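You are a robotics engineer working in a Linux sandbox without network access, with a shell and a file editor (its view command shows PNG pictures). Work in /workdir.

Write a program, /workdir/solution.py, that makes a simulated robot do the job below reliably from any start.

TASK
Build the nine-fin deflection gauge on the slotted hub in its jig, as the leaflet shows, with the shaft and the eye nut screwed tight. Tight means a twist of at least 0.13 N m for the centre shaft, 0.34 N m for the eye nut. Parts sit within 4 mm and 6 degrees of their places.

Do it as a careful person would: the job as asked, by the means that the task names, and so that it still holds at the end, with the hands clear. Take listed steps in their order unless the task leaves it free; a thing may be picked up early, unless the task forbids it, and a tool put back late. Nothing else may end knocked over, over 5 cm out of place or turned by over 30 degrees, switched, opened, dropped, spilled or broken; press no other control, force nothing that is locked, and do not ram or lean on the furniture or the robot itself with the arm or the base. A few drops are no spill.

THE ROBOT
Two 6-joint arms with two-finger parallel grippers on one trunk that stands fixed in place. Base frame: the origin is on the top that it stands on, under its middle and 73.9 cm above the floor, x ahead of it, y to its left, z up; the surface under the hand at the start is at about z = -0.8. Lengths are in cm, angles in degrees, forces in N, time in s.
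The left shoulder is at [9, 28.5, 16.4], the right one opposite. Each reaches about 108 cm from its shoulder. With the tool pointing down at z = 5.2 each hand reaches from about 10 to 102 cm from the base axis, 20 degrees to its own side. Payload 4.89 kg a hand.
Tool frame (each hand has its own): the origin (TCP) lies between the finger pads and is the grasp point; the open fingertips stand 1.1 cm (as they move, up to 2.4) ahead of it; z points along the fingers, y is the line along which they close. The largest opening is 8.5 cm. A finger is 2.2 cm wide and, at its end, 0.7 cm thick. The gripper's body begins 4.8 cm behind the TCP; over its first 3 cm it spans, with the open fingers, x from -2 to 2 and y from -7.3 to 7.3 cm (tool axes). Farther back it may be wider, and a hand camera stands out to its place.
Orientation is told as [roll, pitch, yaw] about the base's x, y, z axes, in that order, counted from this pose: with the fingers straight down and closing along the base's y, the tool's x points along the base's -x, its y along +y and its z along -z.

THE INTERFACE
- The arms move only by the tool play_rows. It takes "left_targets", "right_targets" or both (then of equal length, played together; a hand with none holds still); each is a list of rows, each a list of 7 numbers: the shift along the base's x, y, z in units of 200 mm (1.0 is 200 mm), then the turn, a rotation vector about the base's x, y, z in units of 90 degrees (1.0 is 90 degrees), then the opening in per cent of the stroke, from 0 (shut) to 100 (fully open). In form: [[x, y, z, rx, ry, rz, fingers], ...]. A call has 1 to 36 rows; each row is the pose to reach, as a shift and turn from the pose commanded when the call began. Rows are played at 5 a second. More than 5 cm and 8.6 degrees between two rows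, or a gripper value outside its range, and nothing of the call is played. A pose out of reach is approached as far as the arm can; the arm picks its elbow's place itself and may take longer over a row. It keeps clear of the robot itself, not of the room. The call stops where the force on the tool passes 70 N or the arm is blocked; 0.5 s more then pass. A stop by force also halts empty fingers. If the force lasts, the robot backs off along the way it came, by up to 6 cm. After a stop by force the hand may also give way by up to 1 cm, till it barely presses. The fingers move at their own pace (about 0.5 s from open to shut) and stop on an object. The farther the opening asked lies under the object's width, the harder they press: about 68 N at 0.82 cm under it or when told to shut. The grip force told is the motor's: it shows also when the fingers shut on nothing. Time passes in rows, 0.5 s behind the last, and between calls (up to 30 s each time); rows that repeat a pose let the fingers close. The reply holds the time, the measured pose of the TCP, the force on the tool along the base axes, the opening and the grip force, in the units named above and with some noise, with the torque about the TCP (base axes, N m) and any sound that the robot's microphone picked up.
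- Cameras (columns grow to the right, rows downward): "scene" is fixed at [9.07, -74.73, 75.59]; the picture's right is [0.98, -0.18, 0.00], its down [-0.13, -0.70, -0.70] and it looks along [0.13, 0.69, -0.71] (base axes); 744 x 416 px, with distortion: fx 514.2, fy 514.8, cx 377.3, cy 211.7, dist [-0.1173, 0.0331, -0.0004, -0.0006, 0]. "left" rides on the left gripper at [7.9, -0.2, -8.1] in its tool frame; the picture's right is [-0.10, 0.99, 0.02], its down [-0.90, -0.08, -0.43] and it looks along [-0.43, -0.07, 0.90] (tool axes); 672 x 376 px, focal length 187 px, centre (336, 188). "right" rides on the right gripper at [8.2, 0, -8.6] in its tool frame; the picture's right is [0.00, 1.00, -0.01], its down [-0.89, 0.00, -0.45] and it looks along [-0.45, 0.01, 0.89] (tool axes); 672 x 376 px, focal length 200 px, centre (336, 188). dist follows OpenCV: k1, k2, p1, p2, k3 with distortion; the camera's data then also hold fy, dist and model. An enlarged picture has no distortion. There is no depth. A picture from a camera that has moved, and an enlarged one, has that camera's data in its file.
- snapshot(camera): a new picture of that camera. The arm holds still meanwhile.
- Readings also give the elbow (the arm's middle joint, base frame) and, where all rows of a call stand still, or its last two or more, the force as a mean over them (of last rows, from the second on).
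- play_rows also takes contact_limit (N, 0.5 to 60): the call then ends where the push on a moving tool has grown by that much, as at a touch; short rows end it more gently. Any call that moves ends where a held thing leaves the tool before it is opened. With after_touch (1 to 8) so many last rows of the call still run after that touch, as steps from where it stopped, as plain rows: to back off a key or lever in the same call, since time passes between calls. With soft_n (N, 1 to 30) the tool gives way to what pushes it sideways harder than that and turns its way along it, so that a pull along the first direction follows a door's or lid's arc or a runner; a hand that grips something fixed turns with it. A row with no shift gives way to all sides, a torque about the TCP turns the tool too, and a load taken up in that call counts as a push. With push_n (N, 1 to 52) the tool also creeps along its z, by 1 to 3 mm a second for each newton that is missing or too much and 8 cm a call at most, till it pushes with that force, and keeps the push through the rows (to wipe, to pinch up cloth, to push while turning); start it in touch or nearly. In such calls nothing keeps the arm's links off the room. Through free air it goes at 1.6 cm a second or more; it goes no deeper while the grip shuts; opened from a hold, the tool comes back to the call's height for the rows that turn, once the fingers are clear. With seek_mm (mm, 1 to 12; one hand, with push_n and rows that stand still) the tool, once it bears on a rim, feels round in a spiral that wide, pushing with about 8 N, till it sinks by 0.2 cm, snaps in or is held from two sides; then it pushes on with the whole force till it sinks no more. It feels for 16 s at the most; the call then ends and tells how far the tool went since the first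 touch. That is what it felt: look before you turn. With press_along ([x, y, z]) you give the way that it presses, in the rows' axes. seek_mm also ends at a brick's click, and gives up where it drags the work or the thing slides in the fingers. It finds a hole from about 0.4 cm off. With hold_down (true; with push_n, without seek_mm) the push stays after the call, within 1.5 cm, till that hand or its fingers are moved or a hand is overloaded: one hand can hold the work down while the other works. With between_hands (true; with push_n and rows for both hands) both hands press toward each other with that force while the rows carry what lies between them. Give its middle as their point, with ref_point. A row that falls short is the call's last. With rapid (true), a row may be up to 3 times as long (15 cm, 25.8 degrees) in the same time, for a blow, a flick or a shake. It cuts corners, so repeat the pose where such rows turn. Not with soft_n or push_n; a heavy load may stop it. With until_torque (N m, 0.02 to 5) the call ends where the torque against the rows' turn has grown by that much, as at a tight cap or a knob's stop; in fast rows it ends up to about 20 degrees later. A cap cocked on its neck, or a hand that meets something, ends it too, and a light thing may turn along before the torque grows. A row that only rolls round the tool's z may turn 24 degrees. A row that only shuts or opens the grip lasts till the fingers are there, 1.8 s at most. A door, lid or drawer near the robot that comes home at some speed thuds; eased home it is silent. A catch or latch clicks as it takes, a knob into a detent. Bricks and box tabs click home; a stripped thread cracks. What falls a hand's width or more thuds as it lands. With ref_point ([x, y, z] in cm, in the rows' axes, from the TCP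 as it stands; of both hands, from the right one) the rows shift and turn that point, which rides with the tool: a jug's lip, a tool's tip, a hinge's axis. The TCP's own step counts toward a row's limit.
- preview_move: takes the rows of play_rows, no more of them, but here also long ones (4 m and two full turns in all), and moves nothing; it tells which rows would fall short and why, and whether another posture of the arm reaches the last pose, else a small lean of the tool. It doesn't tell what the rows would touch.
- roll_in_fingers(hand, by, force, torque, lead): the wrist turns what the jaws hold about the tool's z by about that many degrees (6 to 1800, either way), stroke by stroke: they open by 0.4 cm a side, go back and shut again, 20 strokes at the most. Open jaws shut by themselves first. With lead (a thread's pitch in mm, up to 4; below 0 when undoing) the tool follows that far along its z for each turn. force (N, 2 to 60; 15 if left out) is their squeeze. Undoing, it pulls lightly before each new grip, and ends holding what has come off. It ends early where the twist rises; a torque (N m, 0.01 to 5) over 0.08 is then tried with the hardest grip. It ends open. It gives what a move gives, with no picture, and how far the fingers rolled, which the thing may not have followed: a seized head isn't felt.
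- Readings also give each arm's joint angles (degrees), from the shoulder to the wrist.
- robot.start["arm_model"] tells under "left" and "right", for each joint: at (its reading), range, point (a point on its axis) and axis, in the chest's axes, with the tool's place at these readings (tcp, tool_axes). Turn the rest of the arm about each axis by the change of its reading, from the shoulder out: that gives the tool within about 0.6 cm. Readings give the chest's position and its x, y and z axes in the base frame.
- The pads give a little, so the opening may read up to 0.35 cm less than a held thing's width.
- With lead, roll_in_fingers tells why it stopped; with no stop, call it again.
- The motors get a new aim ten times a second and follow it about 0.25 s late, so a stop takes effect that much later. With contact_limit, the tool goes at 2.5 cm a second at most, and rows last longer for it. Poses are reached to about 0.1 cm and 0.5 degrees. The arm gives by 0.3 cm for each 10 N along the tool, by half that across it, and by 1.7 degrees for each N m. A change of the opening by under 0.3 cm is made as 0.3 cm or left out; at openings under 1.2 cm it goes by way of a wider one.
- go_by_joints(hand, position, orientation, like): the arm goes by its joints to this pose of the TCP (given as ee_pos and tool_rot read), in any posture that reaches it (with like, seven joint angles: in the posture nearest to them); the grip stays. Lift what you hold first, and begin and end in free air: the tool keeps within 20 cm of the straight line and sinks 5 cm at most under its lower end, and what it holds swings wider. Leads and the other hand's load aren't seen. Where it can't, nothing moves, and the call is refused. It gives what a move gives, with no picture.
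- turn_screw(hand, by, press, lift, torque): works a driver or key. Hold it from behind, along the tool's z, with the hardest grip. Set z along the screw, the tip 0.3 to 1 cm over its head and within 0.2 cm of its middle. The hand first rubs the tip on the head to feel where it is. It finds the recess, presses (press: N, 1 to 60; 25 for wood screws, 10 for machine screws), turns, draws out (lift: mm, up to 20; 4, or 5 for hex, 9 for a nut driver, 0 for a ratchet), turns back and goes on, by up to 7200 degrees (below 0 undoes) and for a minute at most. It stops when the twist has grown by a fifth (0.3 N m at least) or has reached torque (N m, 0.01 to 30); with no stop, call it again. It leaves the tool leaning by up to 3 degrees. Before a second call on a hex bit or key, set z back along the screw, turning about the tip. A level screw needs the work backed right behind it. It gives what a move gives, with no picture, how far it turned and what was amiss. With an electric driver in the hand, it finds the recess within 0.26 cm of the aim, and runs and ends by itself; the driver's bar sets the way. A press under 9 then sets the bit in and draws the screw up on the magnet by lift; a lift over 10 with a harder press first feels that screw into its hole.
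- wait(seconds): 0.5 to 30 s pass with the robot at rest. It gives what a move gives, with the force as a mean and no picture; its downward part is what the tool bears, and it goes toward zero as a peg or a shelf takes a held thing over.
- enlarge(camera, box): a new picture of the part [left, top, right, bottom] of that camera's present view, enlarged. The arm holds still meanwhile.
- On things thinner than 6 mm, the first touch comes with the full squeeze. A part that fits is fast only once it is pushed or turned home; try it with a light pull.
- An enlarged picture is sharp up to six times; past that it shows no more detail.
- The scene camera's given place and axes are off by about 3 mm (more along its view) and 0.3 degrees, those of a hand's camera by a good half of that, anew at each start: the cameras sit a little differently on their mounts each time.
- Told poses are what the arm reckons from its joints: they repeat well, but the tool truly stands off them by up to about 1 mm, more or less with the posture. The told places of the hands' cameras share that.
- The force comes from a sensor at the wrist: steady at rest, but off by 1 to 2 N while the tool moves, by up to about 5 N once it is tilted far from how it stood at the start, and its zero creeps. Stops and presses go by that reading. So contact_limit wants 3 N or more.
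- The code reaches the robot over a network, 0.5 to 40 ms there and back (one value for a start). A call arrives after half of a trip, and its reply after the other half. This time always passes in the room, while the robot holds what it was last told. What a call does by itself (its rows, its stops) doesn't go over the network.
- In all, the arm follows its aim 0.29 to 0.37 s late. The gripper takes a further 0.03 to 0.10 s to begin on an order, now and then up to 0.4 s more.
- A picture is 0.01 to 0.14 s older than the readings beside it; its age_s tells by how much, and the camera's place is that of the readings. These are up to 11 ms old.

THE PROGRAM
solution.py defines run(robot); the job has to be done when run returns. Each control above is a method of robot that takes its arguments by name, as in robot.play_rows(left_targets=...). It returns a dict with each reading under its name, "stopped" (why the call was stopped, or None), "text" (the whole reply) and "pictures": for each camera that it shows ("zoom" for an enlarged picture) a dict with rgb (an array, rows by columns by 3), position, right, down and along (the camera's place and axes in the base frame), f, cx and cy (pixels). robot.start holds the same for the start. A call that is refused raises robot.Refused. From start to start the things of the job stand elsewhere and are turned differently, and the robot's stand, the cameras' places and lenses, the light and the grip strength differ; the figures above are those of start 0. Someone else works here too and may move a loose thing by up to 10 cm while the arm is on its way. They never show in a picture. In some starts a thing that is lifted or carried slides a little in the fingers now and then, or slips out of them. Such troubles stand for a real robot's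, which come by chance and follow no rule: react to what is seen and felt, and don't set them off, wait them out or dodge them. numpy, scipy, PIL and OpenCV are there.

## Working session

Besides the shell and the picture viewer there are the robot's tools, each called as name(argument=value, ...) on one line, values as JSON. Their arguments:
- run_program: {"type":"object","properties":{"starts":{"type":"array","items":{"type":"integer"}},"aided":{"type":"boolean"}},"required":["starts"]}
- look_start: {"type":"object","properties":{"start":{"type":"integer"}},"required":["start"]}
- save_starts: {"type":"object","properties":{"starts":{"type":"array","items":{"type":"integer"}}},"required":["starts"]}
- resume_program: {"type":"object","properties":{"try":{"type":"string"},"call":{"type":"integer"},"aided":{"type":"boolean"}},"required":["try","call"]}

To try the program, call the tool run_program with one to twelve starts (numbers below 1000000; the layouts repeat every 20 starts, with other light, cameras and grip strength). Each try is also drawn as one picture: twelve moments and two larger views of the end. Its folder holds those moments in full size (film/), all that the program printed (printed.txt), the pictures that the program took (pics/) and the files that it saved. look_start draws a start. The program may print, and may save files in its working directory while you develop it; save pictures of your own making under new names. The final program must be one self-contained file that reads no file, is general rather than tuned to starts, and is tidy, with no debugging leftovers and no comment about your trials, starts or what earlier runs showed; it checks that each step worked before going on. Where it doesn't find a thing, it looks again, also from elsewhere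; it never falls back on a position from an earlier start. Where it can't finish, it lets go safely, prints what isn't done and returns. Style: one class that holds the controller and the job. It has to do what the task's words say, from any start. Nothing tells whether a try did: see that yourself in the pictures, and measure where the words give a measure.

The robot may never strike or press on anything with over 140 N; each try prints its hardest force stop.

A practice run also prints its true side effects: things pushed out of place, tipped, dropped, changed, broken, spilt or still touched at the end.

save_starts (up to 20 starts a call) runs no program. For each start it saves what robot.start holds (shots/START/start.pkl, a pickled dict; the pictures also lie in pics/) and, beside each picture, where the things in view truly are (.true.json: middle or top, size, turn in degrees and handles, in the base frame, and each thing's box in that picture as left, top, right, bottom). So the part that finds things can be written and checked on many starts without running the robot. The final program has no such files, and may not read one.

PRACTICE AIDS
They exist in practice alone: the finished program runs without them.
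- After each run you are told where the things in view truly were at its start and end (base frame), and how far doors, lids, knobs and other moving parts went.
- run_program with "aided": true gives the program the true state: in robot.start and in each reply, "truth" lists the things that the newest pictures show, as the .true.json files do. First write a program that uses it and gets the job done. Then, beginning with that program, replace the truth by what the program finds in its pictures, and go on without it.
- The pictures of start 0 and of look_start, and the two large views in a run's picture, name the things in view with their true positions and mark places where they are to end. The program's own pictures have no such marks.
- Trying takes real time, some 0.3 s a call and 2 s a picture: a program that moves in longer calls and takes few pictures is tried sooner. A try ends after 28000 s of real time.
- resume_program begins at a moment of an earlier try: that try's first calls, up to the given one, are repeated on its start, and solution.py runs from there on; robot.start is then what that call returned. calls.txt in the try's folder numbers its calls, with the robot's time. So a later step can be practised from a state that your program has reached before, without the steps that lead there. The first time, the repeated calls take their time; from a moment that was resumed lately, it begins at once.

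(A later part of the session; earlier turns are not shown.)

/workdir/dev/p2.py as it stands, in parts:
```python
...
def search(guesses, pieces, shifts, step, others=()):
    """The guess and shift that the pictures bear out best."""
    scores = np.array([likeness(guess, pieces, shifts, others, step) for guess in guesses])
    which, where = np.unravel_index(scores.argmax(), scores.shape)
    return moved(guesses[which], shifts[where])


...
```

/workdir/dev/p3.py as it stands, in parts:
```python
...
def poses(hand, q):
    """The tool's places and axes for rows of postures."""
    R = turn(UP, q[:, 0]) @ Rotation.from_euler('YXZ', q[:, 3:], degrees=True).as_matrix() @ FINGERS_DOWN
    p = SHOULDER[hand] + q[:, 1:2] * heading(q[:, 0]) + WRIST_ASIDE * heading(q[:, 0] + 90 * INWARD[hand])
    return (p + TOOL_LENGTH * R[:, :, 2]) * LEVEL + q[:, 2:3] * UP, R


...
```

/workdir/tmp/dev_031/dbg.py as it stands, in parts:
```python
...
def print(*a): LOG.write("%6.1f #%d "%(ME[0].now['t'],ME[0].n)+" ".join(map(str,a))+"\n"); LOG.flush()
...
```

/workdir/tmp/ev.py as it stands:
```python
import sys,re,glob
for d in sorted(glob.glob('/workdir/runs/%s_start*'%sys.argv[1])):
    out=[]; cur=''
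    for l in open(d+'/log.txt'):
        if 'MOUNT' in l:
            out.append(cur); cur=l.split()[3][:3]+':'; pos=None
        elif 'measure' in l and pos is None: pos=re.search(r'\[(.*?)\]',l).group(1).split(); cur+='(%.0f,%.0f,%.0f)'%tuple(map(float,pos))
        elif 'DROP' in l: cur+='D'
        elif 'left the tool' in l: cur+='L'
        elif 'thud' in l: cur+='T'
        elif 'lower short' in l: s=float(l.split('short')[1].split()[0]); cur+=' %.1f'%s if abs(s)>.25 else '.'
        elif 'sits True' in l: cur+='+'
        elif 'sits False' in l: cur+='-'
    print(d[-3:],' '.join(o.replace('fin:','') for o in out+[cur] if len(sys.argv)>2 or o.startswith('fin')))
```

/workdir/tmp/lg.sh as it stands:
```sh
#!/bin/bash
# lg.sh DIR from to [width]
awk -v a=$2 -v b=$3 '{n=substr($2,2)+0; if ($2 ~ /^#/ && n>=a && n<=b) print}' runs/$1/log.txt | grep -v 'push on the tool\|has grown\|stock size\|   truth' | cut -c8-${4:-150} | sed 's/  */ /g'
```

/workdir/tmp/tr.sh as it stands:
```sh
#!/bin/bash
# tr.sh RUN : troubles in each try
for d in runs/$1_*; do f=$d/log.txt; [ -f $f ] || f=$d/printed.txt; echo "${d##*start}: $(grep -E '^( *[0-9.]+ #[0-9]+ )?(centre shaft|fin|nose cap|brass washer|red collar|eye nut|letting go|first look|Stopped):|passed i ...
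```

run_program(starts=[420,421,422,423,424,425,426,427,428,429])

```text
start 420: the program ran to its end; ended at 1069 s after 520 calls; force stops 0; side effects: none; picture: runs/032_start420/film.png
truly, at the start (base frame, cm): gauge fin middle [28.7, -17.6, 6.9], turned 21.0 degrees; gauge fin middle [27.4, -14.0, 6.9], turned 21.0 degrees; gauge fin middle [26.0, -10.4, 6.9], turned 21.0 degrees; gauge fin middle [24.7, -6.8, 6.9], turned 21.0 degrees; gauge fin middle [23.3, -3.3, 6.9], turned 21.0 degrees; gauge fin middle [28.7, 4.7, 6.9], turned -153.0 degrees; gauge fin middle [30.4, 1.2, 6.9], turned -153.0 degrees; gauge fin middle [32.2, -2.2, 6.9], turned -153.0 degrees; gauge fin middle [33.9, -5.6, 6.9], turned -153.0 degrees; nose cap middle [8.5, 13.3, 1.2], turned 93.0 degrees; brass washer middle [43.6, 17.1, -0.5], turned 125.0 degrees; red collar middle [18.5, -30.0, -0.3], turned 41.0 degrees; centre shaft middle [25.2, 33.0, 8.5], turned 136.0 degrees; eye nut middle [12.5, -0.7, 0.2], turned 14.0 degrees; alcohol spray trigger middle [55.9, 31.4, 17.1], turned to -0.0 degrees (shut 0.0, open 20.0); alcohol spray middle [54.2, 33.8, 10.4], turned 124.0 degrees
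truly, at the end (base frame, cm): gauge fin middle [21.9, 18.0, 10.5], turned 148.0 degrees; gauge fin middle [21.3, 15.2, 10.5], turned -172.0 degrees; gauge fin middle [22.6, 12.6, 10.5], turned -132.0 degrees; gauge fin middle [25.4, 11.6, 10.5], turned -92.0 degrees; gauge fin middle [29.6, 14.9, 10.5], turned -12.0 degrees; gauge fin middle [27.1, 19.7, 10.5], turned 69.0 degrees; gauge fin middle [29.2, 17.8, 10.5], turned 28.0 degrees; gauge fin middle [24.2, 19.8, 10.5], turned 108.0 degrees; gauge fin middle [28.2, 12.5, 10.5], turned -52.0 degrees; nose cap middle [25.5, 15.7, 17.9], turned 122.0 degrees; brass washer middle [25.5, 15.7, 20.1], turned 116.0 degrees; red collar middle [25.5, 15.8, 20.8], turned 73.0 degrees; centre shaft middle [25.5, 15.8, 14.3], turned -91.0 degrees; eye nut middle [25.5, 15.8, 24.1], turned -6.0 degrees
truly, parts that move: alcohol spray trigger turns from 0 (shut) to 20 (open) degrees: -0 at the start, -0 to -0 on the way, -0 at the end

start 421: the program ran to its end; ended at 1036 s after 518 calls; force stops 0; side effects: none; picture: runs/032_start421/film.png
truly, at the start (base frame, cm): gauge fin middle [32.1, -16.8, 7.4], turned -155.0 degrees; gauge fin middle [33.7, -20.3, 7.4], turned -155.0 degrees; gauge fin middle [35.3, -23.7, 7.4], turned -155.0 degrees; gauge fin middle [37.0, -27.2, 7.4], turned -155.0 degrees; gauge fin middle [38.6, -30.7, 7.4], turned -155.0 degrees; gauge fin middle [45.0, -11.2, 7.4], turned -164.0 degrees; gauge fin middle [46.1, -14.9, 7.4], turned -164.0 degrees; gauge fin middle [47.1, -18.6, 7.4], turned -164.0 degrees; gauge fin middle [48.1, -22.3, 7.4], turned -164.0 degrees; nose cap middle [20.5, 16.4, 1.8], turned 119.0 degrees; brass washer middle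 [25.4, -9.6, 0.1], turned -143.0 degrees; red collar middle [18.4, -24.5, 0.3], turned 39.0 degrees; centre shaft middle [51.0, 31.5, 8.9], turned 86.0 degrees; eye nut middle [33.0, -40.1, 0.8], turned -31.0 degrees; leaflet middle [66.3, -18.4, 12.1], turned -78.0 degrees; parts board middle [52.5, 24.8, 1.1], turned -67.0 degrees
truly, at the end (base frame, cm): gauge fin middle [40.5, -0.8, 10.8], turned -11.0 degrees; gauge fin middle [33.5, -3.2, 10.8], turned -131.0 degrees; gauge fin middle [32.2, -0.7, 10.8], turned -171.0 degrees; gauge fin middle [32.7, 2.2, 10.8], turned 149.0 degrees; gauge fin middle [40.0, 2.0, 10.8], turned 30.0 degrees; gauge fin middle [39.0, -3.3, 10.8], turned -51.0 degrees; gauge fin middle [36.3, -4.3, 10.8], turned -91.0 degrees; gauge fin middle [37.8, 3.9, 10.8], turned 69.0 degrees; gauge fin middle [34.9, 4.0, 10.8], turned 109.0 degrees; nose cap middle [36.3, 0.0, 18.0], turned 108.0 degrees; brass washer middle [36.3, -0.1, 20.1], turned -154.0 degrees; red collar middle [36.3, -0.1, 20.8], turned 26.0 degrees; centre shaft middle [36.3, 0.0, 14.5], turned -116.0 degrees; eye nut middle [36.3, 0.0, 24.0], turned 59.0 degrees

start 422: the program ran to its end; ended at 1167 s after 537 calls; force stops 0; side effects: none; picture: runs/032_start422/film.png
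truly, at the start (base frame, cm): gauge fin middle [38.4, 36.1, 7.2], turned -173.0 degrees; gauge fin middle [38.8, 32.1, 7.2], turned -173.0 degrees; gauge fin middle [39.3, 28.0, 7.2], turned -173.0 degrees; gauge fin middle [39.8, 23.9, 7.2], turned -173.0 degrees; gauge fin middle [40.3, 19.8, 7.2], turned -173.0 degrees; gauge fin middle [35.3, -8.1, 7.2], turned -132.0 degrees; gauge fin middle [38.4, -10.9, 7.2], turned -132.0 degrees; gauge fin middle [41.4, -13.7, 7.2], turned -132.0 degrees; gauge fin middle [44.4, -16.4, 7.2], turned -132.0 degrees; nose cap middle [13.8, 12.3, 1.2], turned 95.0 degrees; brass washer middle [6.6, -8.4, -0.5], turned -111.0 degrees; red collar middle [5.8, -18.2, -0.3], turned 170.0 degrees; centre shaft middle [25.6, -7.8, 8.8], turned -36.0 degrees; eye nut middle [33.1, -21.5, 0.2], turned -32.0 degrees; alcohol spray trigger middle [54.5, 46.4, 18.8], turned to -0.0 degrees (shut 0.0, open 20.0); alcohol spray middle [51.4, 46.7, 11.4], turned 174.0 degrees
truly, at the end (base frame, cm): gauge fin middle [25.0, 9.2, 10.8], turned -173.0 degrees; gauge fin middle [25.8, 12.2, 10.8], turned 147.0 degrees; gauge fin middle [28.2, 14.1, 10.8], turned 107.0 degrees; gauge fin middle [33.6, 11.9, 10.8], turned 27.0 degrees; gauge fin middle [31.3, 14.0, 10.8], turned 67.0 degrees; gauge fin middle [32.3, 6.2, 10.8], turned -53.0 degrees; gauge fin middle [34.0, 8.8, 10.8], turned -12.0 degrees; gauge fin middle [29.4, 5.3, 10.8], turned -93.0 degrees; gauge fin middle [26.5, 6.5, 10.8], turned -133.0 degrees; nose cap middle [29.6, 9.8, 18.4], turned 123.0 degrees; brass washer middle [29.5, 9.8, 20.7], turned -167.0 degrees; red collar middle [29.5, 9.8, 21.4], turned 155.0 degrees; centre shaft middle [29.5, 9.8, 14.7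], turned 95.0 degrees; eye nut middle [29.5, 9.8, 24.9], turned -45.0 degrees
truly, parts that move: alcohol spray trigger turns from 0 (shut) to 20 (open) degrees: -0 at the start, -0 to -0 on the way, -0 at the end

start 423: the program ran to its end; ended at 1088 s after 518 calls; force stops 0; side effects: none; picture: runs/032_start423/film.png
truly, at the start (base frame, cm): gauge fin middle [55.8, 32.0, 7.7], turned 137.0 degrees; gauge fin middle [52.8, 28.9, 7.7], turned 137.0 degrees; gauge fin middle [49.9, 25.7, 7.7], turned 137.0 degrees; gauge fin middle [47.0, 22.6, 7.7], turned 137.0 degrees; gauge fin middle [44.1, 19.4, 7.7], turned 137.0 degrees; gauge fin middle [49.3, -16.2, 7.7], turned -176.0 degrees; gauge fin middle [49.6, -20.4, 7.7], turned -176.0 degrees; gauge fin middle [50.0, -24.7, 7.7], turned -176.0 degrees; gauge fin middle [50.3, -29.0, 7.7], turned -176.0 degrees; nose cap middle [30.7, 23.0, 1.8], turned 46.0 degrees; brass washer middle [52.0, -40.6, 0.0], turned -122.0 degrees; red collar middle [22.3, -37.2, 0.2], turned 75.0 degrees; centre shaft middle [35.0, -20.3, 9.4], turned -26.0 degrees; eye nut middle [33.1, -11.6, 0.8], turned 177.0 degrees; oil can middle [67.6, 51.8, 9.8], turned -104.0 degrees; fin holder middle [51.3, -22.5, 1.1], turned -86.0 degrees
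truly, at the end (base frame, cm): gauge fin middle [35.9, -3.0, 11.4], turned -178.0 degrees; gauge fin middle [37.0, 0.1, 11.4], turned 142.0 degrees; gauge fin middle [39.7, 1.8, 11.4], turned 102.0 degrees; gauge fin middle [42.9, 1.3, 11.4], turned 62.0 degrees; gauge fin middle [45.1, -1.2, 11.4], turned 22.0 degrees; gauge fin middle [43.2, -6.9, 11.4], turned -58.0 degrees; gauge fin middle [45.2, -4.4, 11.4], turned -18.0 degrees; gauge fin middle [40.0, -7.6, 11.4], turned -98.0 degrees; gauge fin middle [37.2, -6.1, 11.4], turned -138.0 degrees; nose cap middle [40.6, -2.9, 19.0], turned 28.0 degrees; brass washer middle [40.7, -2.9, 21.3], turned -60.0 degrees; red collar middle [40.7, -2.9, 22.0], turned 96.0 degrees; centre shaft middle [40.7, -2.9, 15.3], turned 6.0 degrees; eye nut middle [40.7, -2.9, 25.5], turned -147.0 degrees

start 424: the program ran to its end; ended at 1126 s after 536 calls; force stops 0; side effects: none; picture: runs/032_start424/film.png
truly, at the start (base frame, cm): gauge fin middle [52.6, 29.4, 8.2], turned 157.0 degrees; gauge fin middle [51.0, 25.5, 8.2], turned 157.0 degrees; gauge fin middle [49.3, 21.5, 8.2], turned 157.0 degrees; gauge fin middle [47.6, 17.6, 8.2], turned 157.0 degrees; gauge fin middle [46.0, 13.7, 8.2], turned 157.0 degrees; gauge fin middle [47.9, -21.3, 8.2], turned 178.0 degrees; gauge fin middle [47.7, -25.5, 8.2], turned 178.0 degrees; gauge fin middle [47.5, -29.8, 8.2], turned 178.0 degrees; gauge fin middle [47.4, -34.1, 8.2], turned 178.0 degrees; nose cap middle [15.8, 18.9, 2.0], turned 99.0 degrees; brass washer middle [54.5, -1.7, 0.1], turned 114.0 degrees; red collar middle [29.8, 11.7, 0.4], turned 91.0 degrees; centre shaft middle [26.6, -24.0, 9.9], turned -32.0 degrees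; eye nut middle [39.6, -17.7, 0.9], turned -162.0 degrees; leaflet middle [69.4, -29.2, 13.9], turned -99.0 degrees; fin holder middle [49.0, -27.7, 1.3], turned -92.0 degrees
truly, at the end (base frame, cm): gauge fin middle [34.8, -1.8, 12.0], turned 170.0 degrees; gauge fin middle [36.5, 1.0, 12.0], turned 129.0 degrees; gauge fin middle [39.6, 2.1, 12.0], turned 89.0 degrees; gauge fin middle [44.1, -1.8, 12.0], turned 10.0 degrees; gauge fin middle [42.6, 1.0, 12.0], turned 50.0 degrees; gauge fin middle [43.6, -5.0, 12.0], turned -30.0 degrees; gauge fin middle [41.2, -7.1, 12.0], turned -70.0 degrees; gauge fin middle [37.8, -7.1, 12.0], turned -110.0 degrees; gauge fin middle [35.4, -5.0, 12.0], turned -150.0 degrees; nose cap middle [39.5, -2.6, 20.0], turned 110.0 degrees; brass washer middle [39.5, -2.6, 22.4], turned 125.0 degrees; red collar middle [39.5, -2.6, 23.1], turned 100.0 degrees; centre shaft middle [39.5, -2.6, 16.1], turned 64.0 degrees; eye nut middle [39.5, -2.6, 26.8], turned -42.0 degrees

start 425: the program ran to its end; ended at 1320 s after 643 calls; force stops 0; side effects: none; picture: runs/032_start425/film.png
truly, at the start (base frame, cm): gauge fin middle [37.5, -38.8, 7.2], turned -4.0 degrees; gauge fin middle [37.8, -35.0, 7.2], turned -4.0 degrees; gauge fin middle [38.0, -31.2, 7.2], turned -4.0 degrees; gauge fin middle [38.3, -27.4, 7.2], turned -4.0 degrees; gauge fin middle [38.6, -23.5, 7.2], turned -4.0 degrees; gauge fin middle [19.2, -33.2, 7.2], turned -153.0 degrees; gauge fin middle [21.0, -36.7, 7.2], turned -153.0 degrees; gauge fin middle [22.7, -40.1, 7.2], turned -153.0 degrees; gauge fin middle [24.4, -43.5, 7.2], turned -153.0 degrees; nose cap middle [18.9, 12.3, 1.7], turned 95.0 degrees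; brass washer middle [4.0, -25.8, 0.0], turned 125.0 degrees; red collar middle [45.3, -39.5, 0.2], turned 48.0 degrees; centre shaft middle [47.9, 2.1, 8.8], turned -87.0 degrees; eye nut middle [13.2, -18.4, 0.7], turned -83.0 degrees; bar code scanner middle [55.8, 18.1, 8.2], turned -79.0 degrees; parts board middle [45.6, 7.6, 1.0], turned 112.0 degrees
truly, at the end (base frame, cm): gauge fin middle [32.5, -8.6, 10.7], turned -19.0 degrees; gauge fin middle [24.2, -7.2, 10.7], turned -180.0 degrees; gauge fin middle [27.7, -3.0, 10.7], turned 101.0 degrees; gauge fin middle [25.2, -4.4, 10.7], turned 140.0 degrees; gauge fin middle [30.6, -10.8, 10.7], turned -59.0 degrees; gauge fin middle [25.3, -9.9, 10.7], turned -140.0 degrees; gauge fin middle [27.8, -11.4, 10.7], turned -100.0 degrees; gauge fin middle [32.5, -5.7, 10.7], turned 20.0 degrees; gauge fin middle [30.5, -3.4, 10.7], turned 61.0 degrees; nose cap middle [28.5, -7.2, 17.8], turned 71.0 degrees; brass washer middle [28.5, -7.2, 19.9], turned 175.0 degrees; red collar middle [28.5, -7.2, 20.6], turned 104.0 degrees; centre shaft middle [28.5, -7.1, 14.3], turned -60.0 degrees; eye nut middle [28.5, -7.1, 23.8], turned -116.0 degrees
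truly, parts that move: alcohol spray trigger turns from 0 (shut) to 20 (open) degrees: -0 at the start, -0 to -0 on the way, -0 at the end

start 426: the program ran to its end; ended at 1060 s after 512 calls; force stops 0; side effects: none; picture: runs/032_start426/film.png
truly, at the start (base frame, cm): gauge fin middle [39.1, -13.4, 6.5], turned 175.0 degrees; gauge fin middle [38.8, -17.2, 6.5], turned 175.0 degrees; gauge fin middle [38.4, -21.0, 6.5], turned 175.0 degrees; gauge fin middle [38.1, -24.8, 6.5], turned 175.0 degrees; gauge fin middle [37.8, -28.5, 6.5], turned 175.0 degrees; gauge fin middle [55.2, 20.7, 6.5], turned 142.0 degrees; gauge fin middle [52.9, 17.7, 6.5], turned 142.0 degrees; gauge fin middle [50.5, 14.7, 6.5], turned 142.0 degrees; gauge fin middle [48.2, 11.7, 6.5], turned 142.0 degrees; nose cap middle [19.1, 26.1, 1.0], turned 29.0 degrees; brass washer middle [45.1, 4.0, -0.7], turned 52.0 degrees; red collar middle [18.0, -27.7, -0.5], turned 34.0 degrees; centre shaft middle [23.0, -5.2, 8.0], turned 53.0 degrees; eye nut middle [27.0, -26.5, 0.4], turned -2.0 degrees; leaflet middle [58.3, -25.4, 11.1], turned -99.0 degrees; fin holder middle [39.7, -21.1, 0.3], turned -95.0 degrees
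truly, at the end (base frame, cm): gauge fin middle [37.9, 3.3, 9.9], turned -32.0 degrees; gauge fin middle [35.6, 1.5, 9.9], turned -72.0 degrees; gauge fin middle [32.7, 1.7, 9.9], turned -112.0 degrees; gauge fin middle [30.3, 6.4, 9.9], turned 168.0 degrees; gauge fin middle [30.6, 3.6, 9.9], turned -152.0 degrees; gauge fin middle [31.7, 8.8, 9.9], turned 129.0 degrees; gauge fin middle [34.4, 9.7, 9.9], turned 88.0 degrees; gauge fin middle [38.4, 6.1, 9.9], turned 8.0 degrees; gauge fin middle [37.1, 8.6, 9.9], turned 48.0 degrees; nose cap middle [34.3, 5.6, 17.0], turned 37.0 degrees; brass washer middle [34.3, 5.5, 19.2], turned 101.0 degrees; red collar middle [34.3, 5.6, 19.8], turned 2.0 degrees; centre shaft middle [34.3, 5.5, 13.6], turned -104.0 degrees; eye nut middle [34.3, 5.5, 23.1], turned 72.0 degrees
truly, parts that move: alcohol spray trigger turns from 0 (shut) to 20 (open) degrees: -0 at the start, -0 to -0 on the way, -0 at the end

start 427: the program ran to its end; ended at 1109 s after 527 calls; force stops 0; side effects: none; picture: runs/032_start427/film.png
truly, at the start (base frame, cm): gauge fin middle [41.1, 25.2, 8.4], turned -173.0 degrees; gauge fin middle [41.6, 21.1, 8.4], turned -173.0 degrees; gauge fin middle [42.2, 17.0, 8.4], turned -173.0 degrees; gauge fin middle [42.7, 12.8, 8.4], turned -173.0 degrees; gauge fin middle [43.3, 8.7, 8.4], turned -173.0 degrees; gauge fin middle [38.3, -13.7, 8.4], turned -165.0 degrees; gauge fin middle [39.4, -17.7, 8.4], turned -165.0 degrees; gauge fin middle [40.4, -21.7, 8.4], turned -165.0 degrees; gauge fin middle [41.5, -25.7, 8.4], turned -165.0 degrees; nose cap middle [16.2, 20.6, 1.7], turned -81.0 degrees; brass washer middle [18.4, -27.6, -0.3], turned -141.0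 degrees; red collar middle [25.8, -41.3, -0.1], turned -11.0 degrees; centre shaft middle [26.2, -17.7, 10.3], turned -71.0 degrees; eye nut middle [33.9, -40.8, 0.4], turned 72.0 degrees; leaflet middle [63.9, -25.2, 12.8], turned -83.0 degrees; fin holder middle [43.6, 17.1, 0.9], turned -83.0 degrees
truly, at the end (base frame, cm): gauge fin middle [25.7, -5.3, 12.6], turned -168.0 degrees; gauge fin middle [26.1, -2.2, 12.6], turned 152.0 degrees; gauge fin middle [28.5, -0.1, 12.6], turned 113.0 degrees; gauge fin middle [31.6, 0.0, 12.6], turned 72.0 degrees; gauge fin middle [34.1, -1.9, 12.6], turned 32.0 degrees; gauge fin middle [33.3, -7.8, 12.6], turned -48.0 degrees; gauge fin middle [34.8, -5.0, 12.6], turned -8.0 degrees; gauge fin middle [30.4, -9.0, 12.6], turned -88.0 degrees; gauge fin middle [27.3, -8.0, 12.6], turned -128.0 degrees; nose cap middle [30.1, -4.3, 21.2], turned -130.0 degrees; brass washer middle [30.1, -4.4, 23.8], turned -150.0 degrees; red collar middle [30.1, -4.4, 24.6], turned 20.0 degrees; centre shaft middle [30.2, -4.4, 17.0], turned 96.0 degrees; eye nut middle [30.2, -4.4, 28.5], turned 31.0 degrees

start 428: the program ran to its end; ended at 1349 s after 659 calls; force stops 0; side effects: none; picture: runs/032_start428/film.png
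truly, at the start (base frame, cm): gauge fin middle [50.5, -21.0, 7.0], turned 19.0 degrees; gauge fin middle [49.3, -17.4, 7.0], turned 19.0 degrees; gauge fin middle [48.0, -13.7, 7.0], turned 19.0 degrees; gauge fin middle [46.8, -10.0, 7.0], turned 19.0 degrees; gauge fin middle [45.5, -6.4, 7.0], turned 19.0 degrees; gauge fin middle [22.7, -8.0, 7.0], turned -158.0 degrees; gauge fin middle [24.1, -11.6, 7.0], turned -158.0 degrees; gauge fin middle [25.6, -15.2, 7.0], turned -158.0 degrees; gauge fin middle [27.1, -18.7, 7.0], turned -158.0 degrees; nose cap middle [48.4, 21.1, 1.3], turned -161.0 degrees; brass washer middle [34.8, -1.2, -0.5], turned 164.0 degrees; red collar middle [42.2, -23.2, -0.3], turned 176.0 degrees; centre shaft middle [21.3, 20.6, 8.7], turned -93.0 degrees; eye nut middle [43.4, 3.0, 0.2], turned 56.0 degrees; alcohol spray trigger middle [44.1, 42.8, 15.8], turned to -0.0 degrees (shut 0.0, open 20.0); alcohol spray middle [42.0, 40.7, 9.6], turned -133.0 degrees
truly, at the end (base frame, cm): gauge fin middle [33.9, 13.4, 10.6], turned 72.0 degrees; gauge fin middle [28.4, 8.4, 10.6], turned -168.0 degrees; gauge fin middle [30.9, 13.3, 10.6], turned 112.0 degrees; gauge fin middle [28.8, 11.3, 10.6], turned 152.0 degrees; gauge fin middle [36.7, 8.7, 10.6], turned -8.0 degrees; gauge fin middle [35.4, 6.2, 10.6], turned -48.0 degrees; gauge fin middle [32.7, 5.1, 10.6], turned -88.0 degrees; gauge fin middle [36.1, 11.6, 10.6], turned 32.0 degrees; gauge fin middle [30.0, 6.0, 10.6], turned -128.0 degrees; nose cap middle [32.5, 9.3, 18.0], turned 148.0 degrees; brass washer middle [32.5, 9.3, 20.3], turned 155.0 degrees; red collar middle [32.5, 9.3, 21.0], turned -148.0 degrees; centre shaft middle [32.6, 9.3, 14.4], turned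 144.0 degrees; eye nut middle [32.6, 9.3, 24.3], turned 39.0 degrees
truly, parts that move: alcohol spray trigger turns from 0 (shut) to 20 (open) degrees: -0 at the start, -0 to -0 on the way, -0 at the end

start 429: the program ran to its end; ended at 1149 s after 568 calls; force stops 0; side effects: none; picture: runs/032_start429/film.png
truly, at the start (base frame, cm): gauge fin middle [20.2, 31.3, 6.6], turned -137.0 degrees; gauge fin middle [22.8, 28.6, 6.6], turned -137.0 degrees; gauge fin middle [25.4, 25.8, 6.6], turned -137.0 degrees; gauge fin middle [28.0, 23.0, 6.6], turned -137.0 degrees; gauge fin middle [30.6, 20.2, 6.6], turned -137.0 degrees; gauge fin middle [33.3, -6.5, 6.6], turned 171.0 degrees; gauge fin middle [32.7, -10.3, 6.6], turned 171.0 degrees; gauge fin middle [32.1, -14.0, 6.6], turned 171.0 degrees; gauge fin middle [31.6, -17.8, 6.6], turned 171.0 degrees; brass washer middle [37.3, 7.8, -0.7], turned 113.0 degrees; red collar middle [34.4, -25.9, -0.5], turned 30.0 degrees; centre shaft middle [7.1, -12.2, 8.2], turned 64.0 degrees; eye nut middle [38.2, -1.4, -0.1], turned 32.0 degrees; leaflet middle [56.4, -5.1, 11.5], turned -82.0 degrees; bar code scanner middle [45.7, 31.0, 7.3], turned -141.0 degrees; fin holder middle [26.3, 26.7, 0.3], turned -47.0 degrees
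truly, at the end (base frame, cm): gauge fin middle [22.0, 5.9, 10.1], turned -171.0 degrees; gauge fin middle [22.6, 8.7, 10.1], turned 149.0 degrees; gauge fin middle [24.8, 10.5, 10.1], turned 109.0 degrees; gauge fin middle [29.8, 8.7, 10.1], turned 29.0 degrees; gauge fin middle [27.7, 10.4, 10.1], turned 69.0 degrees; gauge fin middle [28.9, 3.3, 10.1], turned -50.0 degrees; gauge fin middle [30.4, 5.8, 10.1], turned -11.0 degrees; gauge fin middle [26.1, 2.3, 10.1], turned -91.0 degrees; gauge fin middle [23.4, 3.4, 10.1], turned -130.0 degrees; nose cap middle [26.2, 6.5, 17.4], turned 143.0 degrees; brass washer middle [26.2, 6.6, 19.5], turned 143.0 degrees; red collar middle [26.2, 6.6, 20.2], turned 60.0 degrees; centre shaft middle [26.2, 6.6, 13.8], turned -134.0 degrees; eye nut middle [26.2, 6.6, 23.5], turned 26.0 degrees
```

```bash
cd /workdir && export OMP_NUM_THREADS=1; tmp/tr.sh 032 2>&1 | cut -c1-400; python tmp/ev.py 032 2>&1 | sed -E 's/\([-0-9,]+\)//g' | cut -c1-200; for d in runs/032_*; do echo -n "${d##*start}: "; grep twist $d/log.txt | grep -v '>' | tail -1 | cut -c1-60 | tr '\n' ' '; tail -2 $d/log.txt | cut -c12-80 | tr '\n' ' '; echo; done
```

```text
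420: 
421: 
422: 
423: 
424: #319 nose cap: it isn't where it seemed to be;
425: #389 brass washer: it slipped out of the fingers;#418 brass washer: the fingers didn't close on it;#433 brass washer: the fingers didn't close on it;#434 brass washer: it can't be taken from there;#446 brass washer: it can't be taken from there;
426: #356 red collar: it isn't where it seemed to be;
427: #317 nose cap: it isn't where it seemed to be;
428: #157 fin: it slipped out of the fingers;#187 fin: it slipped out of the fingers;#413 nose cap: it slipped out of the fingers;
429: 
420 .+ .+  -0.3+ .+  -0.3+ .+ .+ .+  -0.3+
421  0.8 0.7+ .+ .+ .+ .+  1.6 1.9 0.3.+  0.6 0.6+  0.6 0.6+ .+
422 .+ .+ .+ .+ .+ .+ .+ .+ .+
423 .+ .+ .+ .+ .+ .+ .+ .+ .+
424  -0.3+ .+  -0.3+ .+ .+ .+  -0.4+ .+ .+
425 .+ .+  0.3 0.3+ .+ .+ .+ .+  -0.3+  2.2 2.2 2.1 2.2 2.1 2.2 2.1 0.4 0.4+
426  -0.3+  -0.3+ .+ .+ .+ .+ .+ .+ .+
427 .+ .+ .+ .+ .+ .+ .+ .+  -0.3+
428 .+ L .L ..+ .+  0.9 0.9+  0.7 0.7+ .+  2.7 4.5 2.7 2.7+ .+ .+
429 .+  1.0 0.9+  1.4 1.8.+ .+  2.1 2.4 2.0 0.7 0.6+ .+ .+ .+ .+
420: 1054.8 #514   twist 0.5 spin 22 z 26.41 [-1.4, 0.9, 0.1]  The gauge is built, with the shaft and the eye nut tight.  END cpu 56 
421: 1023.2 #512   twist 0.51 spin -82 z 25.87 [-0.5, 0.1, 0.7]  The gauge is built, with the shaft and the eye nut tight.  END cpu 55 
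422: 1154.8 #532   twist 0.55 spin -12 z 26.93 [0.4, -0.4, -0.1]  The gauge is built, with the shaft and the eye nut tight.  END cpu 52 
423: 1074.3 #512   twist 0.55 spin 71 z 27.47 [-0.1, -0.5, 0.3]  The gauge is built, with the shaft and the eye nut tight.  END cpu 54 
424: 1113.8 #531   twist 0.5 spin -5 z 29.16 [0.2, -0.4, 0.1]  The gauge is built, with the shaft and the eye nut tight.  END cpu 56 
425: 1306.8 #638   twist 0.54 spin -66 z 25.77 [0.2, -0.3, 0.1]  The gauge is built, with the shaft and the eye nut tight.  END cpu 62 
426: 1048.6 #507   twist 0.5 spin -74 z 25.27 [-0.7, -0.5, 0.0]  The gauge is built, with the shaft and the eye nut tight.  END cpu 58 
427: 1095.0 #522   twist 0.5 spin -101 z 30.58 [-3.3, -2.6, -0.1]  The gauge is built, with the shaft and the eye nut tight.  END cpu 55 
428: 1329.4 #650   twist 0.52 spin 71 z 26.25 [-0.2, 0.3, 2.1]  The gauge is built, with the shaft and the eye nut tight.  END cpu 104 
429: 1136.2 #563   twist 0.53 spin 67 z 25.42 [0.2, 0.3, -0.2]  The gauge is built, with the shaft and the eye nut tight.  END cpu 54 
```

```bash
cd /workdir && tmp/lg.sh 032_start425 376 490 150 2>&1 | head -70; ls runs/032_start425/o0[34]*washer*
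```

```text
#377 measure 0.77 washer at [ 3.99 -25.69 -0.09] tilt 0.0 yaw 0
#377 plan right cost 1.07 [ 69. 21. 2. 15. -13. -140.] cam -0.3
#380 measure 0.78 washer at [ 4. -25.7 0.02] tilt 0.0 yaw 0
#386 lower short -0.03 push [ 0. -0.4 0.6]
#388 shut 3.00 of 3.08 [-1.3, 0.3, 4.5] 32.4
#389 > play_rows ['stopped in row 3 (right hand): the held thing left the tool; the commanded pose is now the measured one']
#389 brass washer: it slipped out of the fingers
#391 MOUNT washer 12 cpu 53
#403 detect washer 1 -> 1 best left 0.73
#403 1.38 washer at [ 4.68 -25.55 -0.06] tilt 0.0 yaw 0
#403 plan right cost 1.53 [ 53. 20. 2. 19. -6. -164.] cam 0.3
#406 measure 0.77 washer at [ 4.67 -25.56 -0.1 ] tilt 0.0 yaw 0
#406 plan right cost 1.53 [ 53. 20. 2. 19. -6. -164.] cam 0.3
#409 measure 0.75 washer at [ 4.7 -25.59 -0.01] tilt 0.0 yaw 0
#415 lower short -0.01 push [0.2 0.5 0.9]
#418 shut 4.56 of 3.08 [-1.4, 1.3, 1.8] 0.1
#418 brass washer: the fingers didn't close on it
#419 MOUNT washer 12 cpu 54
#419 plan right cost 1.93 [ 67. 21. 2. 15. -14. 41.] cam 0.3
#421 measure 0.76 washer at [ 3.55 -25.23 -0.03] tilt 0.0 yaw 0
#421 plan right cost 1.61 [ 73. 21. 2. 14. -14. 45.] cam 0.5
#424 measure 0.78 washer at [ 3.51 -25.24 -0.01] tilt 0.0 yaw 0
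#430 lower short -0.02 push [-0.4 0.2 0.8]
#433 shut 4.60 of 3.08 [-1.0, 1.0, 0.1] 0.0
#433 brass washer: the fingers didn't close on it
#434 MOUNT washer 12 cpu 55
#434 brass washer: it can't be taken from there
#435 MOUNT washer 12 cpu 55
#446 detect washer 1 -> 1 best left 0.77
#446 1.38 washer at [ 2.81 -26.36 -0.06] tilt 0.0 yaw 0
#446 brass washer: it can't be taken from there
#447 MOUNT washer 12 cpu 56
#457 detect washer 1 -> 1 best left 0.75
#457 1.28 washer at [ 2.77 -26.37 -0.11] tilt 0.0 yaw 0
#457 plan right cost 2.71 [ 60. 20. 2. 19. -7. -161.] cam 0.2
#459 measure 0.78 washer at [ 2.82 -26.39 -0.12] tilt 0.0 yaw 0
#459 plan right cost 2.71 [ 60. 20. 2. 19. -7. -161.] cam 0.2
#461 measure 0.73 washer at [ 2.84 -26.42 -0.02] tilt 0.0 yaw 0
#467 lower short -0.03 push [ 0.2 -0.3 0.8]
#469 shut 3.04 of 3.08 [-1.4, 0.8, 2.1] 30.9
#472 realign 0.56 cap at [28.48 -7.12 17.85] tilt 0.0 yaw -19
#472 moved [ 0.02 0.02 -0. ] q [ 50. 41. 27. 0. -20. -90.] held washer at [28.55 -7.14 24.21] tilt 0.3 yaw 60
#477 lower short -0.08 push [-0.2 -0.2 0.5]
#481 sits 0.73 washer at [28.46 -7.12 19.81] tilt 0.0 yaw 61
#481 sits True [-0.02 -0. -0.19]
#481 MOUNT collar 13 cpu 59
#481 plan right cost 0.57 [-16. 37. 2. 0. 0. -24.] cam -0.8
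#483 measure 0.81 collar at [ 45.23 -39.52 -0.12] tilt 0.0 yaw 0
#483 plan right cost 0.54 [-16. 37. 2. 0. 0. -24.] cam -0.8
#485 slowly 6
#486 measure 0.79 collar at [ 45.28 -39.49 0.13] tilt 0.0 yaw 0
runs/032_start425/o0377_m_washer.jpg
runs/032_start425/o0380_m_washer.jpg
runs/032_start425/o0406_m_washer.jpg
runs/032_start425/o0409_m_washer.jpg
runs/032_start425/o0421_m_washer.jpg
runs/032_start425/o0424_m_washer.jpg
runs/032_start425/o0459_m_washer.jpg
runs/032_start425/o0461_m_washer.jpg
runs/032_start425/o0481_sits_washer.jpg
```

```bash
cd /workdir && export OMP_NUM_THREADS=1 && cat > tmp/w1.py <<'P'
import glob,re,sys
exec('\n'.join(open(f'/workdir/dev/p{i}.py').read() for i in range(1,6)))
np.set_printoptions(precision=2,suppress=True)
num=lambda s:np.array([float(x) for x in re.findall(r'-?\d+\.?\d*',s)])
KIND=sys.argv[1]; n0=0
for f in sorted(glob.glob('/workdir/runs/02[2-9]*/log.txt')+glob.glob('/workdir/runs/03*/log.txt')):
    L=open(f).read().split('\n'); kind=None
    for i,l in enumerate(L):
        if 'MOUNT' in l: kind=l.split('MOUNT')[1].split()[0]
        if kind!=KIND: continue
        if m:=re.search(r'plan (\w+) cost \S+ \[(.*?)\]',l): hand=m[1]; q=num(m[2])
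        if m:=re.search(r'measure \S+ \w+ at \[(.*?)\]',l): pos=num(m[1])
        if 'lower short' in l: low=l.split('short')[1]
        if ' shut ' in l and '>' not in l:
            R=poses(hand,q[None])[1][0]; tilt=np.degrees(np.arccos(-R[2,2])); bad=any("didn't close" in x or 'slipped' in x for x in L[i:i+4])
            nxt=''
            if bad:
                m=next((m for x in L[i:i+30] if (m:=re.search(KIND+r' at \[(.*?)\]',x))),None); nxt=m and (num(m[1])-pos)@R
            if tilt>4 or bad: print(f[14:17],f[23:26],'tilt %.0f'%tilt,'x_z %.2f'%R[2,0],low,l.split('shut')[1],'BAD' if bad else '',nxt)
            else: n0+=1
print('untilted ok',n0)
P
python tmp/w1.py washer; python tmp/w1.py collar | tail -12
```

```text
022 130 tilt 10 x_z -0.18  -0.02 push [ 0.1 -0.1  0.1]  3.32 of 3.38 [-0.8, 0.1, 2.1] 64.7 BAD [ 0.61  1.27 -0.2 ]
022 135 tilt 0 x_z 0.00  -0.14 push [-0.4  0.2  0.4]  3.04 of 3.06 [0.0, -0.7, 1.9] 38.5 BAD [ 0.06  0.02 -0.19]
022 137 tilt 20 x_z 0.34  -0.02 push [ 0.8 -0.2  0.3]  3.40 of 3.41 [1.0, -0.4, 1.6] 66.5 BAD [ 1.39 35.47 -3.15]
024 305 tilt 20 x_z -0.34  -0.04 push [0.6 0.8 0.5]  3.04 of 3.08 [-1.0, -0.8, -0.1] 72.6  
026 165 tilt 20 x_z -0.34  -0.03 push [-0.5 -0.7  0.6]  3.05 of 3.08 [-0.7, -1.6, 0.6] 81.0  
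026 166 tilt 10 x_z -0.17  -0.06 push [-0.4  0.3  0.5]  3.05 of 3.05 [0.8, -1.0, -0.1] 85.4  
026 168 tilt 10 x_z -0.17  -0.04 push [-0.3  0.4  0.2]  3.08 of 3.11 [-0.1, 0.5, 0.8] 70.9  
026 177 tilt 20 x_z 0.34  -0.08 push [-0.1  0.1  0.3]  3.39 of 3.43 [0.4, -0.4, 3.1] 75.9  
027 162 tilt 10 x_z -0.17  -0.09 push [ 0.1 -0.3  0.5]  3.29 of 3.30 [0.2, 0.8, 0.7] 44.2  
027 162 tilt 10 x_z -0.17  -0.10 push [0.4 0.4 1. ]  3.29 of 3.30 [0.5, 0.6, 0.2] 43.5  
027 172 tilt 10 x_z -0.17  -0.06 push [ 0.   0.4 -0.1]  3.04 of 3.08 [0.3, 0.2, 0.7] 53.8  
028 401 tilt 20 x_z -0.34  0.06 push [-0.1 -0.1 -0.2]  3.03 of 3.10 [0.3, 0.0, -0.8] 82.9  
028 402 tilt 10 x_z -0.17  -0.10 push [-0.1 -0.1  0.1]  3.28 of 3.30 [-1.6, -0.1, 0.2] 83.8  
028 405 tilt 20 x_z -0.34  0.01 push [-0.1 -0.3  0.3]  3.04 of 3.09 [-0.5, 0.1, 1.7] 37.7  
028 406 tilt 10 x_z -0.18  -0.02 push [0.  0.5 0.1]  3.04 of 3.06 [1.1, 0.1, 0.3] 62.2  
028 407 tilt 21 x_z 0.35  -0.12 push [-0.1  0.8  0.3]  3.28 of 3.34 [0.5, 1.1, -1.0] 77.5  
028 408 tilt 10 x_z -0.17  -0.03 push [-0.4  0.2  0.5]  3.07 of 3.12 [-0.5, 0.6, -0.8] 34.1  
028 409 tilt 10 x_z -0.18  -0.13 push [ 0.3 -0.3 -0.1]  3.01 of 3.07 [-0.7, 0.7, -0.5] 86.2  
030 170 tilt 10 x_z -0.17  -0.15 push [-0.1  0.5  0.4]  3.32 of 3.38 [1.0, 0.0, 0.4] 35.8  
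031 410 tilt 10 x_z -0.17  -0.08 push [0.2 0.3 0.4]  3.31 of 3.38 [0.2, -0.7, -0.6] 88.0  
031 417 tilt 20 x_z -0.34  0.00 push [-0.5  0.3  0.6]  3.40 of 3.41 [0.0, -0.1, -0.9] 86.2  
032 422 tilt 10 x_z -0.17  0.03 push [-0.2 -0.9  1.3]  3.28 of 3.30 [0.0, 0.0, 0.0] 82.6  
032 425 tilt 20 x_z -0.34  -0.03 push [ 0.  -0.4  0.6]  3.00 of 3.08 [-1.3, 0.3, 4.5] 32.4 BAD [-0.07  0.69  0.11]
032 425 tilt 20 x_z -0.34  -0.01 push [0.2 0.5 0.9]  4.56 of 3.08 [-1.4, 1.3, 1.8] 0.1 BAD [-0.05 -1.2   0.03]
032 425 tilt 20 x_z 0.34  -0.02 push [-0.4  0.2  0.8]  4.60 of 3.08 [-1.0, 1.0, 0.1] 0.0 BAD [0.57 1.16 0.26]
032 425 tilt 20 x_z -0.35  -0.03 push [ 0.2 -0.3  0.8]  3.04 of 3.08 [-1.4, 0.8, 2.1] 30.9  
032 426 tilt 10 x_z -0.17  0.04 push [0.1 0.3 0.6]  3.05 of 3.07 [-0.6, 0.4, -0.2] 64.3  
032 427 tilt 21 x_z 0.35  -0.16 push [0.1 0.1 1.6]  3.28 of 3.34 [0.4, -1.4, 0.2] 66.3  
032 428 tilt 10 x_z -0.17  -0.04 push [-0.2  0.   0.3]  3.08 of 3.11 [0.7, 0.3, -0.6] 41.9  
032 429 tilt 10 x_z -0.18  -0.04 push [-0.2  0.4  1. ]  3.00 of 3.06 [0.2, -0.9, 0.1] 65.6  
untilted ok 32
028 402 tilt 10 x_z 0.17  -0.13 push [-0.1  0.7  0.6]  3.86 of 3.93 [-1.5, 0.1, 2.0] 85.2  
028 405 tilt 10 x_z 0.17  -0.00 push [0.1 0.2 0.7]  3.59 of 3.68 [0.3, 0.7, 1.0] 37.6  
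028 406 tilt 20 x_z 0.34  -0.08 push [ 0.3  0.4 -0.4]  3.56 of 3.65 [-0.6, 0.7, -0.5] 63.0  
031 410 tilt 10 x_z -0.18  -0.03 push [ 0.  -0.1  0.7]  4.00 of 4.03 [-0.6, 0.9, 0.3] 85.6  
031 412 tilt 10 x_z -0.17  -0.07 push [ 0.1 -0.4  0.5]  3.63 of 3.65 [-0.1, -0.6, 0.0] 52.0  
031 413 tilt 10 x_z -0.18  -0.11 push [0.1 0.3 0.7]  3.69 of 3.73 [-0.7, -0.2, 2.3] 52.5  
031 416 tilt 10 x_z -0.18  0.06 push [-0.1  0.6 -0.2]  3.95 of 4.00 [1.1, -0.7, 0.3] 35.6  
032 420 tilt 20 x_z 0.34  -0.09 push [0.4 0.3 0.5]  3.63 of 3.69 [-0.1, -0.8, 0.3] 73.8  
032 421 tilt 10 x_z 0.17  -0.02 push [-0.1  0.   1. ]  3.64 of 3.67 [-0.1, 0.2, -0.4] 65.3  
032 422 tilt 10 x_z 0.17  0.01 push [ 0.6 -0.2  0.6]  3.89 of 3.93 [-0.2, 0.5, 0.0] 79.5  
032 426 tilt 30 x_z 0.50  0.01 push [ 0.7 -0.4 -1.1]  3.56 of 3.65 [-2.2, 0.0, -0.3] 64.4  
untilted ok 30/workdir/tmp/w1.py:15: RuntimeWarning: invalid value encountered in arccos
  R=poses(hand,q[None])[1][0]; tilt=np.degrees(np.arccos(-R[2,2])); bad=any("didn't close" in x or 'slipped' in x for x in L[i:i+4])
/workdir/tmp/w1.py:15: RuntimeWarning: invalid value encountered in arccos
  R=poses(hand,q[None])[1][0]; tilt=np.degrees(np.arccos(-R[2,2])); bad=any("didn't close" in x or 'slipped' in x for x in L[i:i+4])
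```

```bash
cd /workdir && python - <<'P'
import cv2,numpy as np
ims=[cv2.imread(f'runs/032_start425/o0{n}_m_washer.jpg') for n in (380,409,424,461)]
w=max(i.shape[1] for i in ims); ims=[np.pad(i,((0,0),(0,w-i.shape[1]),(0,0))) for i in ims]
cv2.imwrite('tmp/a.png',np.vstack([np.hstack(ims[:2]),np.hstack(ims[2:])]))
P
sed -n '408,420p' runs/032_start425/calls.txt | cut -c1-200
```

```text
408 885.4 s play_rows
409 885.4 s enlarge
410 886.6 s play_rows
411 887.8 s play_rows
412 888.8 s wait
413 890.7 s play_rows
414 891.8 s wait
415 892.7 s play_rows
416 893.6 s play_rows
417 895.4 s play_rows
418 897.6 s play_rows
419 899.3 s play_rows
420 902.4 s play_rows
```

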